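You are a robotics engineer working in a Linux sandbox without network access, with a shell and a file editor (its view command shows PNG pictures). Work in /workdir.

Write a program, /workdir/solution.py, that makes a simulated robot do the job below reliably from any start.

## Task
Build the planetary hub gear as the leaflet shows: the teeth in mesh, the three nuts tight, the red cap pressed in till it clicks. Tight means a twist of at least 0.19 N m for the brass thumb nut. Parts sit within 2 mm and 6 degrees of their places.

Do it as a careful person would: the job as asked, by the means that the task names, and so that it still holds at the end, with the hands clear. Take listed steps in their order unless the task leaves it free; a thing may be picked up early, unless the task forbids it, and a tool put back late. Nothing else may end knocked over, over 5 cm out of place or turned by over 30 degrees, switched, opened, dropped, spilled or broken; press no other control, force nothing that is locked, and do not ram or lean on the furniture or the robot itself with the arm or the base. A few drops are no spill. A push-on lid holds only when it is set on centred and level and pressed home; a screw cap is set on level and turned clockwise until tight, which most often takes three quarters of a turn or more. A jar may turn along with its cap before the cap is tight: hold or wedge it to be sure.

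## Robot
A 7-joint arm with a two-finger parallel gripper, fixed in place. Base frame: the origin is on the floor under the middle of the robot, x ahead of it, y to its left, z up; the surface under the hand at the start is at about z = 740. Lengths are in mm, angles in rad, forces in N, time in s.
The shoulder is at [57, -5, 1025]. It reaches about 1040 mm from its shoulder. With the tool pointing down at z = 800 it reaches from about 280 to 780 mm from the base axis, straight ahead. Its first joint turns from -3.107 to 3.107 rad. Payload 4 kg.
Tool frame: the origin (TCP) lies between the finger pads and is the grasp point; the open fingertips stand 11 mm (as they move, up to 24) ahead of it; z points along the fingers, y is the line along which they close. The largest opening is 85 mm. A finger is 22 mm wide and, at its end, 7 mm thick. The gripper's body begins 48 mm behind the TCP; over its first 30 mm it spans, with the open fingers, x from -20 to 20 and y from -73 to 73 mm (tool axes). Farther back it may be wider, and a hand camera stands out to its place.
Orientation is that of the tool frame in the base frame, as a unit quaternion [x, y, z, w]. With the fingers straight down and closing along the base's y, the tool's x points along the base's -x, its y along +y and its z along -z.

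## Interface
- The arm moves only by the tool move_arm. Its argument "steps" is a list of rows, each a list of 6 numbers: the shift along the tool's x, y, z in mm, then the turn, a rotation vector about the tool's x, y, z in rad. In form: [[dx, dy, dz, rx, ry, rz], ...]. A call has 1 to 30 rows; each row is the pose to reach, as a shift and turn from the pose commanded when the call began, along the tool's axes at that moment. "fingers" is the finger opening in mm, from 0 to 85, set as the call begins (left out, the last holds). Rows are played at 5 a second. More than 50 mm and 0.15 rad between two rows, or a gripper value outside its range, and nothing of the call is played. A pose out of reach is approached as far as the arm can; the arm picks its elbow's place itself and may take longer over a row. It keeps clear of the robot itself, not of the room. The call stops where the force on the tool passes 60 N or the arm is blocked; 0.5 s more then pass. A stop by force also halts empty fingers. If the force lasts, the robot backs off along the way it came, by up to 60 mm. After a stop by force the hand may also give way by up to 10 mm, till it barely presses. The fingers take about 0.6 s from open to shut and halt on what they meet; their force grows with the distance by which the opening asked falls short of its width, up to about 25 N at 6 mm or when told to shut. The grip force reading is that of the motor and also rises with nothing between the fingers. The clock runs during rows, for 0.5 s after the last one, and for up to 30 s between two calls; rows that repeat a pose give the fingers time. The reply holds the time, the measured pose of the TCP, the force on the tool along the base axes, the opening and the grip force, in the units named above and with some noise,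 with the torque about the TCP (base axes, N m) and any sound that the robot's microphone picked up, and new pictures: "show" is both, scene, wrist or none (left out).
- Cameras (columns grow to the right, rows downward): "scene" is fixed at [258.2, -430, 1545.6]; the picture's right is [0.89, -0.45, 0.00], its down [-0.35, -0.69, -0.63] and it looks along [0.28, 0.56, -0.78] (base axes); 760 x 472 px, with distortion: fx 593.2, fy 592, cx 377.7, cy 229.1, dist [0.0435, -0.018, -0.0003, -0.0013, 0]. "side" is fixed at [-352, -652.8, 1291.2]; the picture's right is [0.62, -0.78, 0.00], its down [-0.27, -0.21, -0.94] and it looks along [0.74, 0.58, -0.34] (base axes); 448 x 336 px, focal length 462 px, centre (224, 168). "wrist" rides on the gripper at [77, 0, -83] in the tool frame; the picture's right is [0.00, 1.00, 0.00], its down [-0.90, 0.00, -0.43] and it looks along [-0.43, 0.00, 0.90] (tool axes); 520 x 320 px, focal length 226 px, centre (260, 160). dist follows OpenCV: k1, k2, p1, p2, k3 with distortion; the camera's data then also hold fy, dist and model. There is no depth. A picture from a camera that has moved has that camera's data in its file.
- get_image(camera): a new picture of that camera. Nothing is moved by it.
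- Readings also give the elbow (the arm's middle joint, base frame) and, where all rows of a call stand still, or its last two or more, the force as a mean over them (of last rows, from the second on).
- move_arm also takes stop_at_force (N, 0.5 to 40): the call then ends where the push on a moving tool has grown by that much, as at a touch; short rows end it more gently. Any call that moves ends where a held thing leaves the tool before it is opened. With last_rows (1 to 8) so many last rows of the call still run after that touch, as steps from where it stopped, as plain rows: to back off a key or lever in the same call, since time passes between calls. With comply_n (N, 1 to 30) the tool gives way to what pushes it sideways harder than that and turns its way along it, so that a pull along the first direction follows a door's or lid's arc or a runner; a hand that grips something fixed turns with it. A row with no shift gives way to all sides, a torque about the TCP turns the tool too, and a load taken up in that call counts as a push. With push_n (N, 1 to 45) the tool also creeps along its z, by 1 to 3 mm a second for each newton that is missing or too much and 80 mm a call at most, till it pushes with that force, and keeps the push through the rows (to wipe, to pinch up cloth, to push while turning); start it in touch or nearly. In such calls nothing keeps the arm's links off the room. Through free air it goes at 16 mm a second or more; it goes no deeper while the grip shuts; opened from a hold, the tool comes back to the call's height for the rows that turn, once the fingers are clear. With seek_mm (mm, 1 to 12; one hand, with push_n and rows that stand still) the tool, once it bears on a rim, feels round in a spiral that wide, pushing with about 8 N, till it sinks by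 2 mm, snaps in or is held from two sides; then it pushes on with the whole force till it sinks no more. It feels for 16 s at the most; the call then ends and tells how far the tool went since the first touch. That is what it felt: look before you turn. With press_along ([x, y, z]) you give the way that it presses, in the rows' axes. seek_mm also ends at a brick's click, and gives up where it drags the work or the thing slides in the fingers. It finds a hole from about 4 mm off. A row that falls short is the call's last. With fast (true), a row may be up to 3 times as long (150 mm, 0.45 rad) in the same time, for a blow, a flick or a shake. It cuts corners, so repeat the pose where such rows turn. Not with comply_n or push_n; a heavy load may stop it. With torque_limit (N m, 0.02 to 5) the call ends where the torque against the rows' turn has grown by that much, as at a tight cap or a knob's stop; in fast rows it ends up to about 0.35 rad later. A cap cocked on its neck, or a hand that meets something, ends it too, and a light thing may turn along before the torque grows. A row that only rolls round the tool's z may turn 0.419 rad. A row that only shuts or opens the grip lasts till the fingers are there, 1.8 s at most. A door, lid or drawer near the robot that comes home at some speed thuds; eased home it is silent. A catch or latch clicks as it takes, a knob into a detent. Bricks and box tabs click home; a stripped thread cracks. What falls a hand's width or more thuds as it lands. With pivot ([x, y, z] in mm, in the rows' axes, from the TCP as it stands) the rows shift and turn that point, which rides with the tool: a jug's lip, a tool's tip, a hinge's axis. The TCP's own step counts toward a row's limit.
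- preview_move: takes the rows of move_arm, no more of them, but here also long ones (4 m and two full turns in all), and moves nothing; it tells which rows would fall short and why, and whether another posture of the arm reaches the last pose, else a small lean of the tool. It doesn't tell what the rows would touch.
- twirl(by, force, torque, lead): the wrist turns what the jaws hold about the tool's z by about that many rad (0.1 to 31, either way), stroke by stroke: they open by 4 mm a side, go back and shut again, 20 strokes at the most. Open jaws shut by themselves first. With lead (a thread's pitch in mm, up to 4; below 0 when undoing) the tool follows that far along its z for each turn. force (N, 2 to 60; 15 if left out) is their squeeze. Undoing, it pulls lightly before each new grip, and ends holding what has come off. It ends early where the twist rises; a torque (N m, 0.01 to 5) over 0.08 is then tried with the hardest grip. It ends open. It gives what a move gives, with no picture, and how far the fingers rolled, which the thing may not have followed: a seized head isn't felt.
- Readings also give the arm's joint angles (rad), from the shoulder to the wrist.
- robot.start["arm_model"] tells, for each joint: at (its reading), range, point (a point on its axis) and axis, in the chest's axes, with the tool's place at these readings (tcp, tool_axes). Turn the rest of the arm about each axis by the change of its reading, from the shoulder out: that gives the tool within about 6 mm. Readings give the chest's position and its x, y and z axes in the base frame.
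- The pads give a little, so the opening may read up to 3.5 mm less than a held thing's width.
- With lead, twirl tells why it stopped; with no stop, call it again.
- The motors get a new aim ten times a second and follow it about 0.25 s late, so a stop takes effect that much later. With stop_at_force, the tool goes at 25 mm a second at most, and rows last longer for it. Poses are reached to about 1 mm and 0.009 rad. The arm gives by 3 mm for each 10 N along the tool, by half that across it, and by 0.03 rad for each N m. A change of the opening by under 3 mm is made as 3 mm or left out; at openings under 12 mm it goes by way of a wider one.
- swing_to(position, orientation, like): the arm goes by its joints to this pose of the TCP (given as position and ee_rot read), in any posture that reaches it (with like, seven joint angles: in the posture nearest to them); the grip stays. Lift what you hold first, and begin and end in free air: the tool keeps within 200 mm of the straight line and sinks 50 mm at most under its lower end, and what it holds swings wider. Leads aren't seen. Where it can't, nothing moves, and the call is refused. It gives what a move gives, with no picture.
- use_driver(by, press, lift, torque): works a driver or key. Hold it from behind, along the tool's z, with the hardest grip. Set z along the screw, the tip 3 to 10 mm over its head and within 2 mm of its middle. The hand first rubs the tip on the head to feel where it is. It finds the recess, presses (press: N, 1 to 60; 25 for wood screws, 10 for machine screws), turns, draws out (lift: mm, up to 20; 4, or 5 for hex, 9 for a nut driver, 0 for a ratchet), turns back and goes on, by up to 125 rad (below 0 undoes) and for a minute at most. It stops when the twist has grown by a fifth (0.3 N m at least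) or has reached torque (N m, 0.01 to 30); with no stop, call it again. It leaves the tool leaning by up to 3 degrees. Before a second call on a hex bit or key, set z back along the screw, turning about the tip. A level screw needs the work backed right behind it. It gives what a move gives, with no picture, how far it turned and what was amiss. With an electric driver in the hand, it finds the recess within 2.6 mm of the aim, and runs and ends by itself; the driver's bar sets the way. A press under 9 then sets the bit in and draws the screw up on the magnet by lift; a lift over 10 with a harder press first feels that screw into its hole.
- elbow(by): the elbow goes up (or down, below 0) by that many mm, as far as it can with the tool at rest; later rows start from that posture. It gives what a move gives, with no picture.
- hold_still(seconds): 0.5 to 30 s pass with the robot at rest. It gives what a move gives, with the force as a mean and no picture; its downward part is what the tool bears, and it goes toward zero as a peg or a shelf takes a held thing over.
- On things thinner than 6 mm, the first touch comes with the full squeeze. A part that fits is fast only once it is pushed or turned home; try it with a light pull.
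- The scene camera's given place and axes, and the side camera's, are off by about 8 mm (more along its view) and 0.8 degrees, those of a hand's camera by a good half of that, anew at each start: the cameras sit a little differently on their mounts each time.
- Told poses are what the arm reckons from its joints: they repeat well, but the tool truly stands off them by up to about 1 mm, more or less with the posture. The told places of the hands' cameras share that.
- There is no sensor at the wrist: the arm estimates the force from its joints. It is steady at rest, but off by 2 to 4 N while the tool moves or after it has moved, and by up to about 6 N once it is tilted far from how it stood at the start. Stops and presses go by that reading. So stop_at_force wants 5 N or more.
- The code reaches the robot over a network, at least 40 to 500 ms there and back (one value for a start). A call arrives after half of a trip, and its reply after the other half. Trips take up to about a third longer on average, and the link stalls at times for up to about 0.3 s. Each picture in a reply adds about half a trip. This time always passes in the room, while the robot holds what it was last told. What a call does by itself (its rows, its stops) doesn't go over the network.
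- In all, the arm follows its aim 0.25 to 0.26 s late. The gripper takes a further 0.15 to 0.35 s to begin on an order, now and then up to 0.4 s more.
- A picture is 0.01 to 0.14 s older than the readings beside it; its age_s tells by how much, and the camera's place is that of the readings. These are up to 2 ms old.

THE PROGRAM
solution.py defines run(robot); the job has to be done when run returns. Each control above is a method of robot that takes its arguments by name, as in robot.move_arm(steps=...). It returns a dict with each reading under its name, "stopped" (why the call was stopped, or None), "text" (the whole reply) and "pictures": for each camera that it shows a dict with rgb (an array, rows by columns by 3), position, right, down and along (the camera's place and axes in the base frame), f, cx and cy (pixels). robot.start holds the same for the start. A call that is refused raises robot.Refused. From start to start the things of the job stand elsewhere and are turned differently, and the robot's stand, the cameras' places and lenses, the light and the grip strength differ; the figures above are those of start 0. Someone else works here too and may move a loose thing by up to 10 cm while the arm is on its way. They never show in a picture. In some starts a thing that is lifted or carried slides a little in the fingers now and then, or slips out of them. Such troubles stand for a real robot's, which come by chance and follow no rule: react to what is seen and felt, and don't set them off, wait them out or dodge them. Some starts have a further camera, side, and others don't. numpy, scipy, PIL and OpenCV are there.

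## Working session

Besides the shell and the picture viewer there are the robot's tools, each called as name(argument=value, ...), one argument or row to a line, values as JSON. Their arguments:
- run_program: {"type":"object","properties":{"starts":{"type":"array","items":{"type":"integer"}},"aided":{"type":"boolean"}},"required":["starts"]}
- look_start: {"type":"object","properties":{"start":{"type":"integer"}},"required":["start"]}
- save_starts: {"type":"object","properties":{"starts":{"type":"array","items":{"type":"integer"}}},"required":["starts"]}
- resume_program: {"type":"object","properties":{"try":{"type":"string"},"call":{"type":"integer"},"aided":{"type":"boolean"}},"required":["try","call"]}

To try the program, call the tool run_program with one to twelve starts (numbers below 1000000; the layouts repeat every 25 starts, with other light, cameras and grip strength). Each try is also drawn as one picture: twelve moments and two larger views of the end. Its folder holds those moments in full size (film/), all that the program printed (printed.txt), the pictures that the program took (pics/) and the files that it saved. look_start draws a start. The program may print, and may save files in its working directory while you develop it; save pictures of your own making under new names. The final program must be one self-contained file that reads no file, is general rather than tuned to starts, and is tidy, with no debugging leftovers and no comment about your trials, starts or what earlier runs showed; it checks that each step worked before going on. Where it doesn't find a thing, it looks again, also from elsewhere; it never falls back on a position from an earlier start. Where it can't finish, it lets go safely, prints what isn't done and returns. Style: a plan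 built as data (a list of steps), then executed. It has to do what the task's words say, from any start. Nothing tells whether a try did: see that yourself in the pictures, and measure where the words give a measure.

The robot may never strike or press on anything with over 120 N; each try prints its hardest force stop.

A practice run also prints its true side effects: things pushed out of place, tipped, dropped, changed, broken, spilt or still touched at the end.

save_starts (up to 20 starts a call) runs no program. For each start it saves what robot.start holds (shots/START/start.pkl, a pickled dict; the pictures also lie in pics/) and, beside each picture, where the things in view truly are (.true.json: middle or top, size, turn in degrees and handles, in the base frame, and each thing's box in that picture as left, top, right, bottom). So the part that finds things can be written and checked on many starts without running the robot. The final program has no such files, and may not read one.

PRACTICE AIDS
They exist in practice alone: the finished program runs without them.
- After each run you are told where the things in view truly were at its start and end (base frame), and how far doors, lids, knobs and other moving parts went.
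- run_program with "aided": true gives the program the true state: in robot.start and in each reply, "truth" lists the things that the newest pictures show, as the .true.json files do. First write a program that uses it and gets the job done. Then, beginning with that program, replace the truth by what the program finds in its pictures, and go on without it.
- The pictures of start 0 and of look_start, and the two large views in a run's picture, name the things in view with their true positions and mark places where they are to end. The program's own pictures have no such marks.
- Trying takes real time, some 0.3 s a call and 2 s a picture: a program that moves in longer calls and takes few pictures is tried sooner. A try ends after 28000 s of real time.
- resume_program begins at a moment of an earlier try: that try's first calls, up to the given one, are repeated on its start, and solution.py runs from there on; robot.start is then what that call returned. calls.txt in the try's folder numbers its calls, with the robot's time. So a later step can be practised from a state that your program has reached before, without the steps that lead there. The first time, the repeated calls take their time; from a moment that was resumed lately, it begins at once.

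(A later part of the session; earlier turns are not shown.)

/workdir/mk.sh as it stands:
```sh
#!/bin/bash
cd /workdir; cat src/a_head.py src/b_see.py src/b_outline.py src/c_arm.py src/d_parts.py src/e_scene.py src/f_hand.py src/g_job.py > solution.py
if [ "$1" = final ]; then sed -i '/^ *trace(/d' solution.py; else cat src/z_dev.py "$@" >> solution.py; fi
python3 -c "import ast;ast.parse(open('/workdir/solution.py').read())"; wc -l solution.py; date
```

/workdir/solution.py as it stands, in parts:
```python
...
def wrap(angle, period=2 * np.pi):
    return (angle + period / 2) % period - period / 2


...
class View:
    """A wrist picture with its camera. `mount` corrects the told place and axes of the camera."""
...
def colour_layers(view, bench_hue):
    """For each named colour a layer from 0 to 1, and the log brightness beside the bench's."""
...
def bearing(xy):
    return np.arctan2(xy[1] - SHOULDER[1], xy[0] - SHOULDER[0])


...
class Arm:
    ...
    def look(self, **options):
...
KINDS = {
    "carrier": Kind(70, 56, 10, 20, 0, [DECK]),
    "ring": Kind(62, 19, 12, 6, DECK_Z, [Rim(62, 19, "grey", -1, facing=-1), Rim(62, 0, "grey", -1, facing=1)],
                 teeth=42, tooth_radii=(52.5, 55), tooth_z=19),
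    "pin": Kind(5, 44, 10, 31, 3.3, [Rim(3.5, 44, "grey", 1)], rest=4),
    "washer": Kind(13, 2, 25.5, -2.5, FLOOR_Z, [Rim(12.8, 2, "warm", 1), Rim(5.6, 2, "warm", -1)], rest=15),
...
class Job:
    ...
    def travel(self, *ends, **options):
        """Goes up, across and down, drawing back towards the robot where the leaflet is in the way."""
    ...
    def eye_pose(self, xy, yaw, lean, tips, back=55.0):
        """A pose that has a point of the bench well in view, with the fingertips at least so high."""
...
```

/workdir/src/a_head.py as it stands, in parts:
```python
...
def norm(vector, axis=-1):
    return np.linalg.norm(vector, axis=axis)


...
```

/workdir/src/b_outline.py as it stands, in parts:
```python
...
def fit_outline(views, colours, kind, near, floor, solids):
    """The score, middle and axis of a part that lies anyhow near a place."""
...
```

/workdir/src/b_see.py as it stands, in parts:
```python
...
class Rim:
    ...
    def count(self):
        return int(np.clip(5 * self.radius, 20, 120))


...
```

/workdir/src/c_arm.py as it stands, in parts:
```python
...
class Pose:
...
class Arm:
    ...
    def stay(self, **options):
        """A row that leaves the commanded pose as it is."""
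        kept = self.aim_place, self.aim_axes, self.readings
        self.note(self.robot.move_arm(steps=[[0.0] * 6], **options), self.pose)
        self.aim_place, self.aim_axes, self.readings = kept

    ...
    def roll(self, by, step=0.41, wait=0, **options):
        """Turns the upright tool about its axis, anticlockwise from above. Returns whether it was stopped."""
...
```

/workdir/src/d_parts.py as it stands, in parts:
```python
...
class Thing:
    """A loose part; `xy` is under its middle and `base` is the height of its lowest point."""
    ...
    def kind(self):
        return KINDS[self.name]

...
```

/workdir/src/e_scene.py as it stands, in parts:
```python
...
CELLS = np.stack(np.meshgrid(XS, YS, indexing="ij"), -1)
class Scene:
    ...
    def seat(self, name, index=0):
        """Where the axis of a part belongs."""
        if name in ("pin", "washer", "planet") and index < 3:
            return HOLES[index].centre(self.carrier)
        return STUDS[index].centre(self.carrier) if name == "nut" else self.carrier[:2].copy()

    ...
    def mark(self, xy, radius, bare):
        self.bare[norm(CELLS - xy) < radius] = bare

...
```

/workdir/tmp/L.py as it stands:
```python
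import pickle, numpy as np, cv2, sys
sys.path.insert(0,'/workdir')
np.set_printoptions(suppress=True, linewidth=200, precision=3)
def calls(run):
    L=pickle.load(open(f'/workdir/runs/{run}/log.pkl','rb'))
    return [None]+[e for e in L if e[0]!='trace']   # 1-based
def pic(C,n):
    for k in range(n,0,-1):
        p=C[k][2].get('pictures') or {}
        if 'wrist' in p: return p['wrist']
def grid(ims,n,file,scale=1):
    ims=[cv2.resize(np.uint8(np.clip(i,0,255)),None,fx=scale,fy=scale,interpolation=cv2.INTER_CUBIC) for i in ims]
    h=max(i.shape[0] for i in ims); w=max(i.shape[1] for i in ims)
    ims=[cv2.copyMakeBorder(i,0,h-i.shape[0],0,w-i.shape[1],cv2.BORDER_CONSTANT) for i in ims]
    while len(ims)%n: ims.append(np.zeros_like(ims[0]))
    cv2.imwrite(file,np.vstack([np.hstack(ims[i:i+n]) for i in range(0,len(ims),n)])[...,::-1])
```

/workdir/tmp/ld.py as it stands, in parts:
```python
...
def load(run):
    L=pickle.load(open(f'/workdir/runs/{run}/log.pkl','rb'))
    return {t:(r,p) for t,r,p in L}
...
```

View /workdir/start0/pics/000_scene.png

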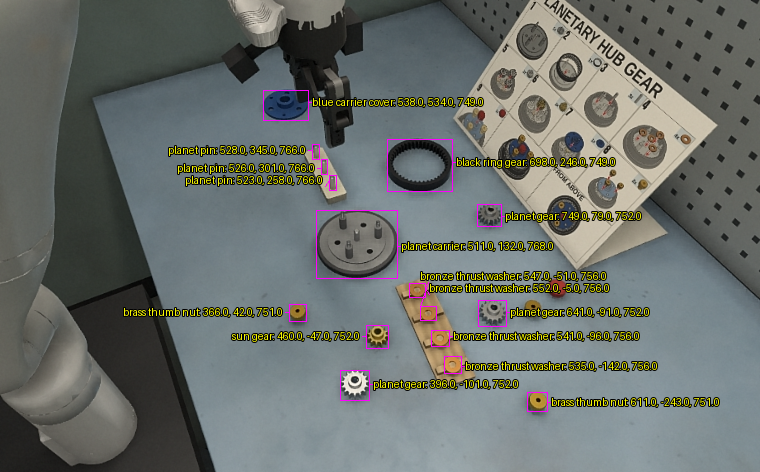

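```bash
cd /workdir && cat tmp/dev_drop.py tmp/dev_nut.py; head -c 1500 runs/012_start11/trace.txt; grep -h "left the tool" runs/*/trace.txt | head -5
```

```text
_NAMES = {"pin": "planet pin", "washer": "washer", "planet": "planet gear", "sun": "sun gear", "nut": "nut", "cap": "cap", "cover": "cover", "ring": "ring"}
def _near(job, name, xy):
    t = [x for x in job.arm.reply.get("truth", []) if _NAMES[name] in x["name"] and "rack" not in x["name"] and "block" not in x["name"]]
    t = [x for x in t if not any(norm(np.array(x["centre"][:2]) - o.xy) < 6 for o in job.things if o.kind == name)]
    return min(t, key=lambda x: norm(np.array(x["centre"][:2]) - xy)) if t else None
def _drop_exp(job, _):
    arm = job.arm
    rng = np.random.default_rng(int(job.carrier[0] * 10))
    order = ["washer"] * 3 + ["pin"] * 2 + ["planet", "sun", "cap", "nut", "nut", "planet", "sun", "cap", "nut", "planet", "sun", "cap"]
    for name in order:
        job.things = [t for t in job.things if Pose(np.r_[t.xy, job.floor + 70], bearing(t.xy)).in_reach() or t.kind not in ("planet", "sun", "nut", "cap", "washer", "pin")]
        if not [t for t in job.things if t.kind == name and t.score > 1.45]:
            continue
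        try:
            job.pick(name)
        except Trouble as e:
            trace("TROUBLE", name, e); job.held = None; continue
        kind, origin = KINDS[name], job.held.thing.xy
        h, v = [(10, 24), (10, 45), (30, 24), (30, 45), (70, 45), (0, 0)][rng.integers(6)]
        if h:
            spot = job.free_spot(40, origin)
            yaw = bearing(spot)
            u = polar(1, rng.uniform(0, 7))
            run = v * 1.0
            try:
                job.travel(job.hold_pose(spot - u * run, h + 25 * 0, yaw))
            except Trouble as e:
                trace("TROUBLE", name, e); job.held = None; continue
            end = job.hold_pose(spot + u * run, h, yaw)
            arm.send(arm.pose.way_to(end, v * 1.001), fingers=kind.width + 20)
        else:
            spot = origin
            arm.stay(fingers=kind.width + 20)
        job.held = None
        arm.go(arm.pose.at_height(job.floor + 130).drawn_back(), fingers=40)
        job.travel(job.eye_pose(spot, bearing(spot), 0, 130, 30), fingers=0)
        arm.look()
        t = _near(job, name, spot)
        trace("DROP", name, h, v, spot.round(), t and (t["centre"], t.get("tilt"), t.get("yaw")))
        if not t:
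            continue
        xy = np.array(t["centre"][:2])
        if t.get("tilt", 0) < 3 and name != "pin" and (name != "washer" or t["centre"][2] > 750):
            job.things.append(Thing(name, xy, 1.5 if name != "washer" else 0.1, kind.rest))
            continue
        for turn, lean, tips, back in ((0, 0, 60, 55), (1.3, 0, 60, 15), (-1.3, 0, 60, 15)):
            try:
                job.travel(job.eye_pose(xy, bearing(xy) + turn, lean, tips, back)); arm.look()
            except Trouble as e:
                trace("TROUBLE", e)
            trace("VIEW", name, xy)
        if name == "washer" and t["centre"][2] < 743:
            thing = Thing("washer", xy, 1, 0.0)
            job.travel(job.eye_pose(xy, bearing(xy), 0, 30, 55), fingers=32)
            ok = job.measure(arm.look(), thing)
            job.touch(thing.xy, bearing(xy), job.floor, 32)
            z = arm.place[2] - job.floor
            arm.stay(fingers=0); g = arm.gap
            arm.send(arm.pose.way_to(arm.pose.shifted([0, 0, 20]), 5.0)); arm.look()
            trace("PINCH", ok, round(z, 1), g, arm.gap, _near(job, name, xy) and (_near(job, name, xy)["centre"], _near(job, name, xy).get("tilt")))
            arm.send(arm.pose.way_to(arm.pose.shifted([0, 0, -18]), 10.0)); arm.stay(fingers=34)
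        job.things.append(Thing("cap", xy, 0.0, 6.0))
PLAN[1:] = [Step("ring", 0, _drop_exp)] + [Step(k, 0, lambda job, i: None) for k in ("pin", "washer", "planet", "sun", "cover", "nut", "cap")]

def _run(robot):
    job = Job(robot); trace("JOB", job); arm = job.arm
    xy = job.seat("nut", 0); nut = KINDS["nut"]
    def state():
        arm.look()
        t = min((x for x in arm.reply["truth"] if "nut" in x["name"]), key=lambda x: norm(np.array(x["centre"][:2]) - xy))
        c = [x for x in arm.reply["truth"] if x["name"] == "planet carrier"]
        return t["centre"], t["yaw"], c and c[0]["yaw"]
    def probe(sign, n, step):
        arm.stay(fingers=0); out = [arm.reply["ft_torque"][2]]
        for _ in range(n):
            arm.roll(sign * step); out.append(arm.reply["ft_torque"][2])
        arm.stay(fingers=32); out.append(arm.reply["ft_torque"][2])
        trace("probe", sign, out, state())
    low, high = job.stroke_range(xy)
    arm.stay(fingers=31.3)
    work = np.r_[xy, job.floor + NUT_TIPS + tip_length(nut.width)]
    arm.go(Pose(work, arm.pose.yaw))
    for _ in range(5):
        arm.roll(high - arm.pose.yaw, wait=3, fingers=31.3)
        stopped = arm.roll(low - high, wait=3, fingers=nut.width - 3.5, torque_limit=0.4)
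        trace("stroke", stopped, round(high - arm.pose.yaw, 2), arm.gap, arm.reply["gripper_force"], arm.reply["ft_torque"][2])
    arm.stay(fingers=31.3); arm.roll(bearing(xy) + 0.5 - arm.pose.yaw); arm.go(Pose(work, arm.pose.yaw))
    trace("run down", state())
    for k in range(2):
        r = robot.twirl(by=12, force=20, torque=0.26, lead=1.0); arm.note(r)
        trace("twirl", r["text"].split("chest axes")[-1][60:], state())
        arm.go(Pose(work, arm.pose.yaw))
    arm.roll(bearing(xy) + 0.5 - arm.pose.yaw); arm.go(Pose(work, arm.pose.yaw))
    probe(-1, 20, 0.03)
    probe(-1, 4, 0.03)
    probe(1, 20, 0.03)
[0] STEP carrier 0 t 0.0 cpu 0.5
[19] stock carrier2.4@536,206
[32] calib [ -3.749  -2.413  -7.976   0.008  -0.003   0.    543.917 212.064   0.434 740.195  -0.289   0.274] 0.08064113743931899
[34] calib [ -3.7488  -2.7011  -7.5992   0.0079  -0.0029   0.0003 543.9431 212.0814   0.4337 739.4     -0.2953   0.3984] 0.08845427179569568
[34] stock nut2.1@383,100 washer2.0@540,39 washer1.9@545,-6 washer1.9@536,85 washer1.8@549,-52 planet2.1@632,60 planet2.1@581,-122 planet2.0@495,-214 cap2.0@713,43 sun1.7@875,-80 ring2.1@703,423 pin1.8@445,407 pin1.8@469,370 pin1.8@492,333 sun1.3@519,102 sun1.2@546,104 nut2.3@691,247 cover1.6@575,621 nut2.5@654,146 planet1.3@1068,-139 planet1.3@1065,-342 planet1.3@1069,-98 planet1.3@1068,-220 planet1.3@1068,-179 planet1.3@1068,-261 planet1.3@1067,-302 planet1.3@1069,-56 planet1.2@1069,-16 planet1.1@1071,26
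[34] STEP ring 0 t 62.3 cpu 5.7
[36] measure washer [540.03  39.69  -0.  ] [-0.   0.3] 1.0 1.0
[39] grip washer [ 0.04 -0.09 21.3 ] 26.0 42.0 [0.1, 0.6, 0.7] 0.01 0.0
[39] inhand washer [0.64 0.07] -0.0 0.81 26.0
[44] DROP washer 0 0 [540.  40.] ([540.0, 40.0, 756.0], 0, -85.0)
[46] measure washer [544.38  -6.42  -0.  ] [-0.2 -0.1] 1.0 1.0
[49] grip washer [-0.05 -0.43 21.1 ] 26.0 42.2 [-0.2, -0.4, 0.5] 0.11 0.0
[49] inhand washer [ 0.75 -0.11] 0.0 0.73 26.0
[55] DROP washer 70 45 [430. -50.] ([397.0, -67.0, 741.0], 0, -98.0)
[57] VIEW washer [397. -67.]
[59] VIEW washer [397. -67.]
[62] VIEW washer [397. -67.]
[64] measure washer [396.95 -67.29  [41] STOPPED stopped in row 4: the held thing left the tool; the commanded pose is now the measured one
[41] TROUBLE a move ended early (stopped in row 4: the held thing left the tool; the commanded pose is now the measured one)
[42] STOPPED stopped in row 1: the held thing left the tool; the commanded pose is now the measured one
[42] TROUBLE a move ended early (stopped in row 1: the held thing left the tool; the commanded pose is now the measured one)
[52] STOPPED stopped in row 6: the held thing left the tool; the commanded pose is now the measured one
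```

```bash
cd /workdir && cat > src/z_dev.py <<'EOF'


# ---- development harness
import pickle as _pk, traceback as _tb, copy as _cp, time as _tm
_LOG, _LINES, _run, _N, _JOB, _STATES, _RESUME, _T, _KEPT, _HOOKS = [], [], run, [0], [], {}, [], [0.0], [], []
_NAMES = {"pin": "planet pin", "washer": "bronze thrust washer", "planet": "planet gear", "sun": "sun gear", "nut": "brass thumb nut",
          "cap": "cap", "cover": "blue carrier cover", "ring": "black ring gear", "carrier": "planet carrier"}
np.set_printoptions(suppress=True, linewidth=200)
def _truth(job, name, xy):
    t = [x for x in job.arm.reply.get("truth", []) if x["name"].endswith(_NAMES[name])]
    t = min(t, key=lambda x: norm(np.array(x["centre"][:2]) - xy[:2])) if t else None
    return t and ((np.array(t["centre"]) - [0, 0, 740]).tolist(), t.get("tilt"), t.get("yaw"))
def _keep(job, thing, views, solids, middle):
    t = _truth(job, thing.name, middle)
    _KEPT.append(dict(name=thing.name, near=thing.xy, solids=solids, floor=job.floor, hue=job.hue, truth=t, call=_N[0], mount=job.arm.mount,
                      views=[dict(rgb=np.uint8(v.rgb), open=v.open, place=v.place, axes=v.axes, focal=v.focal, centre=v.centre) for v in views]))
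    return t
def trace(*a):
    if a[0] == "JOB":
        job = a[1]; _JOB[:] = a[1:]
        if _RESUME:
            st = _pk.loads(_RESUME[0]); job.arm.mount = st.pop("mount"); del a[2][:len(a[2]) - st.pop("left")]
            st["things"] = [Thing(**t) for t in st["things"]]; st["failed_grips"] = [Pose(**p) for p in st["failed_grips"]]
            job.__dict__.update(st)
        return
    if a[0] == "STEP" and _JOB:
        job = _JOB[0]
        st = {k: v for k, v in job.__dict__.items() if k not in ("arm", "held")}
        st["things"] = [dict(t.__dict__) for t in job.things]; st["failed_grips"] = [dict(p.__dict__) for p in job.failed_grips]
        st["mount"], st["left"] = job.arm.mount, len(_JOB[1])
        _STATES[_N[0]] = _pk.dumps(st)
        a = a + ("t", _T[0], "cpu", round(_tm.process_time(), 1))
    line = f"[{_N[0]}] " + " ".join(str(x) for x in a).replace("\n", " | ")
    _LINES.append(line); _LOG.append(("trace", line, None))
class _Spy:
    def __init__(s, r): s._r = r
    def call(s, k, **kw):
        rep = getattr(s._r, k)(**kw); _N[0] += 1; _T[0] = rep.get("t", _T[0])
        _LOG.append((k, {a: (b if a != "steps" else (len(b), b[-1])) for a, b in kw.items()}, rep))
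        if rep.get("heard"): trace("SOUND", rep["heard"])
        if rep.get("stopped") and ("left the tool" in rep["stopped"] or not {"stop_at_force", "torque_limit"} & set(kw)): trace("STOPPED", rep["stopped"][:150], rep["position"])
        return rep
    def __getattr__(s, k):
        v = getattr(s._r, k)
        if k in ("start", "Refused") or not callable(v): return v
        def f(**kw):
            for hook in _HOOKS:
                rep = hook(s, k, kw)
                if rep: return rep
            return s.call(k, **kw)
        return f
def print(*a): _LINES.append("PRINT " + " ".join(map(str, a)))
def run(robot):
    import builtins
    try:
        _run(_Spy(robot))
    except Exception:
        trace("CRASH", _tb.format_exc()[-900:])
    finally:
        _pk.dump(_LOG, open("log.pkl", "wb")); _pk.dump(_STATES, open("states.pkl", "wb")); _pk.dump(_KEPT, open("kept.pkl", "wb"))
        open("trace.txt", "w").write("\n".join(_LINES) + "\n")
        builtins.print([l[:60] for l in _LINES if "STEP" in l][-1:], sum("TROUBLE" in l for l in _LINES), "troubles", _LINES[-1][:80])
EOF
cat > tmp/dev_inject.py <<'EOF'

_RNG, _DROPS = [], []
def _inject(spy, k, kw):
    """Lets a carried part go, as a slip would."""
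    job = _JOB[0]
    if not _RNG: _RNG.append(np.random.default_rng(int(abs(spy._r.start["position"][0] * 10 + spy._r.start["position"][1] * 1000)) + _SEED))
    rng, held = _RNG[0], job.held
    if k != "move_arm" or not held or set(kw) - {"steps"} or len(kw["steps"]) < 3 or len(_DROPS) >= _MAXDROPS: return None
    rows = kw["steps"]
    if rng.random() > _RATE.get(held.thing.name, 0) * len(rows) / 30 or _DROPS.count(held.thing.name) >= 2: return None
    cut = int(rng.integers(1, len(rows)))
    spy.call(k, steps=rows[:cut])
    r0 = Rotation.from_rotvec(rows[cut - 1][3:])
    rest = [[*r0.inv().apply(np.array(r[:3]) - rows[cut - 1][:3]), *(r0.inv() * Rotation.from_rotvec(r[3:])).as_rotvec()] for r in rows[cut:cut + 3]]
    toss = rng.random() < _TOSS and not held.thing.kind.heavy
    if toss:
        way = rng.choice([-1, 1]) if abs(job.arm.pose.lean) < 0.1 else np.sign(job.arm.pose.lean)
        spy.call(k, steps=[[0, 0, -4 * j, 0, way * 0.13 * j, 0] for j in range(1, 6)])
        rest = [[0.0] * 6] * 3
    spy.call(k, steps=np.round(rest, 4).tolist(), fingers=held.grip.width + 14)
    if toss:
        spy.call(k, steps=[[0, 0, 0, 0, -way * 0.13 * j, 0] for j in range(1, 6)])
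    rep = dict(spy.call(k, steps=[[0.0] * 6], fingers=0))
    _DROPS.append(held.thing.name); trace("INJECTED", held.thing.name, toss, rep["position"], rep["finger_gap"])
    rep["stopped"] = "stopped in row 1: the held thing left the tool"
    return rep
_HOOKS.append(_inject)
_SEED, _MAXDROPS, _TOSS = 0, 5, 0.4
_RATE = dict(ring=0.25, pin=0.25, washer=0.2, planet=0.2, sun=0.4, cover=0.3, nut=0.3, cap=0.5)
EOF
grep -l "left the tool" runs/*/trace.txt; grep -h -B3 -A3 "left the tool" runs/010_start7/trace.txt | cut -c1-200 | head -40
```

```text
runs/010_start1/trace.txt
runs/010_start10/trace.txt
runs/010_start13/trace.txt
runs/010_start16/trace.txt
runs/010_start18/trace.txt
runs/010_start2/trace.txt
runs/010_start6/trace.txt
runs/010_start7/trace.txt
runs/011_start1/trace.txt
runs/012_start0/trace.txt
runs/012_start11/trace.txt
runs/012_start12/trace.txt
runs/012_start14/trace.txt
runs/012_start15/trace.txt
runs/012_start2/trace.txt
runs/012_start5/trace.txt
runs/012_start9/trace.txt
runs/013_start0/trace.txt
[43] measure ring [730.75 516.63   0.04] [ 2.1 13.8] 1.0 0.85
[46] grip ring [ -8.65 -56.12  31.47] 12.4 23.0 [-1.4, -0.7, -1.1] -0.01 0.44999999999999996
[46] inhand ring [ 0.9  -0.54] 0.0 0.9 12.4
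[48] STOPPED stopped in row 5: the held thing left the tool; the commanded pose is now the measured one
[48] TROUBLE a move ended early (stopped in row 5: the held thing left the tool; the commanded pose is now the measured one)
[49] TROUBLE the ring slipped out of the fingers
[49] STEP ring 0 t 95.2 cpu 6.5
[68] stock washer1.8@554,72 washer1.7@553,164 nut2.3@526,396 planet2.1@673,-1 nut2.1@602,-102 washer2.1@554,210 cap2.0@714,142 washer2.0@554,118 sun1.8@786,1 nut2.2@473,359 sun1.2@538,226 ring2.1@713,
--
[296] measure cover [389.92 529.87   0.74] [-0.1 -0.1] 0.97 1.0
[299] grip cover [ 0.44  0.05 29.4 ] 34.8 22.7 [1.0, -0.5, -0.2] -0.0 0.0
[299] inhand cover [-0.02 -0.08] 0.4 0.76 34.8
[301] STOPPED stopped in row 7: the held thing left the tool; the commanded pose is now the measured one
[301] TROUBLE a move ended early (stopped in row 7: the held thing left the tool; the commanded pose is now the measured one)
[302] TROUBLE the cover slipped out of the fingers
[302] STEP cover 0 t 518.1 cpu 14.6
[321] stock nut2.3@472,358 nut2.1@602,-101 cap2.0@713,142 cover1.6@437,472 nut2.2@526,396
--
[337] measure nut [472.27 359.03  -0.  ] [0.7 0.8] 1.0 1.0
[340] grip nut [-0.41 -0.01 38.  ] 24.8 22.9 [1.2, 0.1, -1.1] -0.0 0.0
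[340] inhand nut [-0.21 -0.1 ] 0.0 0.92 24.8
[341] STOPPED stopped in row 5: the held thing left the tool; the commanded pose is now the measured one
[341] TROUBLE a move ended early (stopped in row 5: the held thing left the tool; the commanded pose is now the measured one)
[342] TROUBLE the nut slipped out of the fingers
[342] STEP nut 0 t 581.4 cpu 16.1
[344] measure nut [526.11 396.16  -0.  ] [-0.2  0.2] 1.0 1.0
[347] grip nut [ 0.29  0.29 38.1 ] 24.8 23.0 [0.9, 0.5, 0.3] -0.0 0.0
[347] inhand nut [ 0.15 -0.26] -0.0 0.71 24.8
[349] STOPPED stopped in row 5: the held thing left the tool; the commanded pose is now the measured one
[349] TROUBLE a move ended early (stopped in row 5: the held thing left the tool; the commanded pose is now the measured one)
```

```bash
cd /workdir && cat > tmp/mock.py <<'EOF'
import sys,os,pickle,json,glob,numpy as np,time
sys.path.insert(0,'/workdir'); sys.path.insert(0,'/workdir/tmp'); os.makedirs('/tmp/mock',exist_ok=True); os.chdir('/tmp/mock')
import solution as S
from scipy.spatial.transform import Rotation as R
class Mock:
    class Refused(Exception): pass
    def __init__(s,st):
        s.start=pickle.load(open(f'/workdir/shots/{st}/start.pkl','rb'))
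        s.p=np.array(s.start['position'],float); s.r=R.from_quat(s.start['ee_rot']); s.gap=85; s.t=0; s.q7=0; s.width=0; s.strokes=0; s.maxs=0
    def rep(s,stopped=None,**k):
        return dict(position=s.p.tolist(),ee_rot=s.r.as_quat().tolist(),finger_gap=s.gap,stopped=stopped,t=round(s.t,1),text='',contact_force=[0,0,0],ft_torque=[0,0,0],gripper_force=0,pictures=s.start['pictures'],**{'joint angles':[0]*6+[s.q7]},**k)
    def swing_to(s,position,orientation,like):
        s.p=np.array(position); s.r=R.from_quat(orientation); s.q7=like[6]; s.t+=6; return s.rep()
    def move_arm(s,steps,fingers=None,**kw):
        assert 1<=len(steps)<=30,len(steps)
        p0,r0=s.p.copy(),s.r
        for row in steps:
            p=p0+r0.apply(row[:3]); r=r0*R.from_rotvec(row[3:]); d=(s.r.inv()*r).as_rotvec()
            pure=np.linalg.norm(p-s.p)<1e-9 and np.linalg.norm(d[:2])<1e-9
            assert np.linalg.norm(p-s.p)<=50 and np.linalg.norm(d)<=(0.419 if pure else 0.15),(row,d)
            s.p,s.r=p,r; s.t+=0.2
            a=r.as_matrix(); y=np.arctan2(a[0,1],-a[1,1])-S.bearing(p); s.q7+=S.wrap(y-s.q7)
            s.maxs=max(s.maxs,np.linalg.norm(p-310*r.as_matrix()[:,2]-S.SHOULDER))
        s.t+=0.7
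        if fingers is not None:
            assert 0<=fingers<=85; s.gap=max(fingers,s.width); s.t+=0.4
        st=None; k={}
        if 'stop_at_force' in kw and s.p[2]>p0[2]: st='pull'
        if kw.get('stop_at_force',0)>=16: k['heard']='snap'
        if 'torque_limit' in kw:
            s.strokes+=1
            if s.strokes%9>=6 or s.strokes%9==0: st='torque'
        return s.rep(st,**k)
NAMES={'black ring gear':'ring','planet gear':'planet','sun gear':'sun','blue carrier cover':'cover','brass thumb nut':'nut','planet pin':'pin','bronze thrust washer':'washer','planet carrier':'carrier'}
G0,L0,T0=S.Job.grasp,S.Job.let_go,S.Job.touch
def go(st):
    T={}
    for f in glob.glob(f'/workdir/shots/{st}/pics/*.true.json'):
        d=json.load(open(f))
        for t in (d if isinstance(d,list) else d['things']):
            if t['name'] in NAMES: T[(NAMES[t['name']],tuple(t['centre'][:2]))]=t
    items=list(T)+[('nut',(420.,-300.)),('cap',(470.,-330.))]
    for k,n in (('nut',3),('planet',3),('pin',3),('washer',4),('cover',1),('ring',1),('sun',1)):
        for j in range(n-sum(i[0]==k for i in items)): items.append((k,(400.+60*j,-400.-len(items))))
    m=Mock(st)
    S.spot_parts=lambda v,h,f,kinds:[(2.0,k,np.array(xy)) for k,xy in items if k in kinds]
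    S.fit_rims=lambda v,rims,pose,*a,**k:(np.r_[pose,0.0][:3].copy(),1.0)
    S.fit_turned=S.fit_rims
    S.tooth_phase=lambda *a:(0.1,1.0)
    S.Job.hole_pattern=lambda s,v,xy:np.r_[xy,0.3]
    def cal(s,xy):
        for turn,lean,tips,back in S.CALIBRATION: s.travel(s.eye_pose(xy,S.bearing(xy)+turn,lean,tips,back)); s.arm.look()
        s.touch(xy,S.bearing(xy),39); s.carrier=np.r_[xy,0.3]
    S.Job.calibrate=cal
    def mb(s,views):
        cells=S.CELLS[::4,::4]
        x0=max(810,[i for i in items if i[0]=='carrier'][0][1][0]+95)
        lf=(cells[...,0]>=x0)&(cells[...,0]<x0+140)&(abs(cells[...,1]-120)<210)
        s.leaflet=np.c_[cells[lf],np.full(lf.sum(),15.),740+np.minimum(3*(cells[lf][:,0]-x0+20),300)]
        s.bare=(S.CELLS[...,0]<x0)&(S.CELLS[...,0]>280)
        for k,xy in items: s.mark(np.array(xy),S.KINDS[k].radius+8,False)
    S.Job.map_bench=mb
    def grasp(s,thing,grip): m.width=grip.width; G0(s,thing,grip)
    def let_go(s,*a): t=L0(s,*a); m.width=0; return t
    def touch(s,xy,yaw,height,*a,**k): T0(s,xy,yaw,height,*a,**k); return height
    S.Job.grasp,S.Job.let_go,S.Job.touch=grasp,let_go,touch
    S._LINES.clear(); S._JOB.clear(); S._N[0]=0
    S._pk=type('x',(),dict(dump=lambda *a:None,dumps=lambda *a:b''))
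    t=time.time()
    S.run(m); print(st,'t',round(m.t),'calls',S._N[0],'max stretch',round(m.maxs),'cpu',round(time.time()-t))
    for l in S._LINES:
        if 'CRASH' in l or 'dragged' in l or 'TROUBLE' in l or (V and V in l): print(l)
V=os.environ.get('V')
for st in sys.argv[1:]: go(int(st))
EOF
./mk.sh && python3 tmp/mock.py 0 1 13 2>&1 | tail -30 | cut -c1-900
```

```text
1739 solution.py
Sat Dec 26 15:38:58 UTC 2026
['[349] STEP press the cap in t 675.4 cpu 3.6'] 0 troubles PRINT The hub gear is built.
0 t 712 calls 370 max stretch 722 cpu 3
['[371] STEP press the cap in t 710.6 cpu 7.1'] 0 troubles PRINT The hub gear is built.
1 t 749 calls 392 max stretch 701 cpu 4
['[369] STEP press the cap in t 722.2 cpu 10.3'] 0 troubles PRINT The hub gear is built.
13 t 762 calls 391 max stretch 723 cpu 3
[39] dragged [-16.2  -4.6] [-16.2  -4.6  -0. ] [0, 0, 0] 0
```

```bash
cd /workdir/tmp && cat > t_out.py <<'EOF'
from L import *
import time
import solution as S
from solution import *
from builtins import print
data=pickle.load(open('fall.pkl','rb'))
n=0
for d in data:
    if len(d['views'])<4: continue
    n+=1
    if d['kind'] in('washer','pin') and n%3: continue
    views=[View(r['pictures']['wrist'],d['mount']) for r in d['views'][1:]]
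    kind=KINDS[d['kind']]; c=np.array(d['truth'][0])
    for v in views: v.open[205:,190:330]=0
    cols=[colour_layers(v,d['hue'])[kind.colour] for v in views]
    t=time.time()
    s,m,a=fit_outline(views,cols,kind,c[:2]+[25,-20],d['floor'],np.zeros((0,4)))
    t=time.time()-t
    other=[k for k in KINDS if k!=d['kind'] and KINDS[k].colour==kind.colour]
    o=[(k,round(fit_outline(views,cols,KINDS[k],c[:2]+[25,-20],d['floor'],np.zeros((0,4)))[0],2)) for k in other] if n%2 else ''
    print(d['run'],d['kind'],round(s,2),(m-c).round(1),'tilt',round(np.degrees(np.arccos(a[2]))),d['truth'][1],'head',round(np.degrees(np.arctan2(a[1],a[0]))),d['truth'][2],o,round(t,1))
EOF
time python3 t_out.py
```

```text
012_start0 washer 2.18 [-1.   0.2 -0.3] tilt 0 0 head 0 -122.0 [('sun', 0.85), ('nut', 1.62)] 1.6
012_start0 sun 1.44 [ 0.5 -0.1 -0.8] tilt 180 180 head 0 -33.0  2.4
012_start11 pin 1.22 [ 0.6 -0.7 -1.6] tilt 90 90 head 107 17.0 [('planet', 0.53)] 1.5
012_start11 nut 1.93 [ 0.1 -0.6 -0.6] tilt 90 90 head -92 -2.0 [('washer', 1.21), ('sun', 1.17)] 2.3
012_start11 nut 1.9 [35.1 -4.  -0.6] tilt 90 90 head -44 -140.0  2.5
012_start12 washer 2.17 [0.1 0.2 0.9] tilt 0 0 head 0 -103.0 [('sun', 0.88), ('nut', 1.64)] 1.6
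012_start14 washer 2.21 [ 0.1  0.2 -0.3] tilt 0 0 head 0 -42.0  1.5
012_start14 pin 1.12 [1.9 1.  1.2] tilt 80 90 head 123 -146.0 [('planet', 0.64)] 1.4
012_start15 washer 2.21 [ 0.1 -0.5 -0.4] tilt 0 0 head 0 -114.0  1.5
012_start15 nut 1.86 [-0.4 -0.2 -0.4] tilt 90 90 head -112 160.0 [('washer', 1.23), ('sun', 1.09)] 2.5
012_start15 nut 1.86 [-0.4 -0.2 -0.4] tilt 90 90 head -107 160.0  2.5
012_start2 washer 2.17 [-0.6 -0.5 -0.3] tilt 5 0 head 120 -69.0  1.7
012_start2 pin 1.01 [-3.4 -2.  -1.8] tilt 10 0 head 28 -114.0 [('planet', 0.45)] 1.4
012_start5 pin 1.18 [ 0.5  1.9 -0.7] tilt 85 90 head 165 -104.0  1.3
012_start5 nut 1.99 [0.6 0.5 0.3] tilt 70 66 head 167 -161.0  2.4
012_start9 washer 2.21 [ 0.1 -0.5 -0.5] tilt 5 0 head 120 -125.0 [('sun', 0.88), ('nut', 1.68)] 1.4
real	1m2.088s
user	1m0.864s
sys	0m0.470s
```

```bash
cd /workdir && cat > tmp/dev_nut2.py <<'EOF'

def _nutstate(job, index):
    job.arm.look()
    c = _truth(job, "carrier", job.carrier)
    return _truth(job, "nut", job.seat("nut", index)), c and c[2]
_turn0 = Job.turn_nut
def _turn(job, index, angle, opening, step):
    global NUT_TWIST
    _turn0(job, index, angle, opening, step)
    trace("NUT after", opening, _nutstate(job, index))
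    if opening == 0 and index == 2:
        _turn0(job, index, 1.2, 0.0, 0.045); trace("NUT again", _nutstate(job, index))
        NUT_TWIST = 0.6
        _turn0(job, index, 1.2, 0.0, 0.045); trace("NUT 0.6", _nutstate(job, index))
        NUT_TWIST = 3.0
        _turn0(job, index, 1.2, 0.0, 0.045); trace("NUT free", _nutstate(job, index))
        NUT_TWIST = 0.4
    if opening == 0 and index == 1:
        arm = job.arm; arm.stay(fingers=0); out = [arm.reply["ft_torque"][2]]
        for _ in range(14):
            arm.roll(0.03); out.append(arm.reply["ft_torque"][2])
        trace("NUT undo", out, _nutstate(job, index))
        out = []
        for _ in range(30):
            arm.roll(-0.03); out.append(arm.reply["ft_torque"][2])
            if out[-1] < -0.45 or out[-1] > 0.45: break
        arm.stay(fingers=31)
        trace("NUT redo", out, _nutstate(job, index))
Job.turn_nut = _turn
EOF
./mk.sh tmp/dev_nut2.py
```

```text
1768 solution.py
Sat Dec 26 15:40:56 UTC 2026
```

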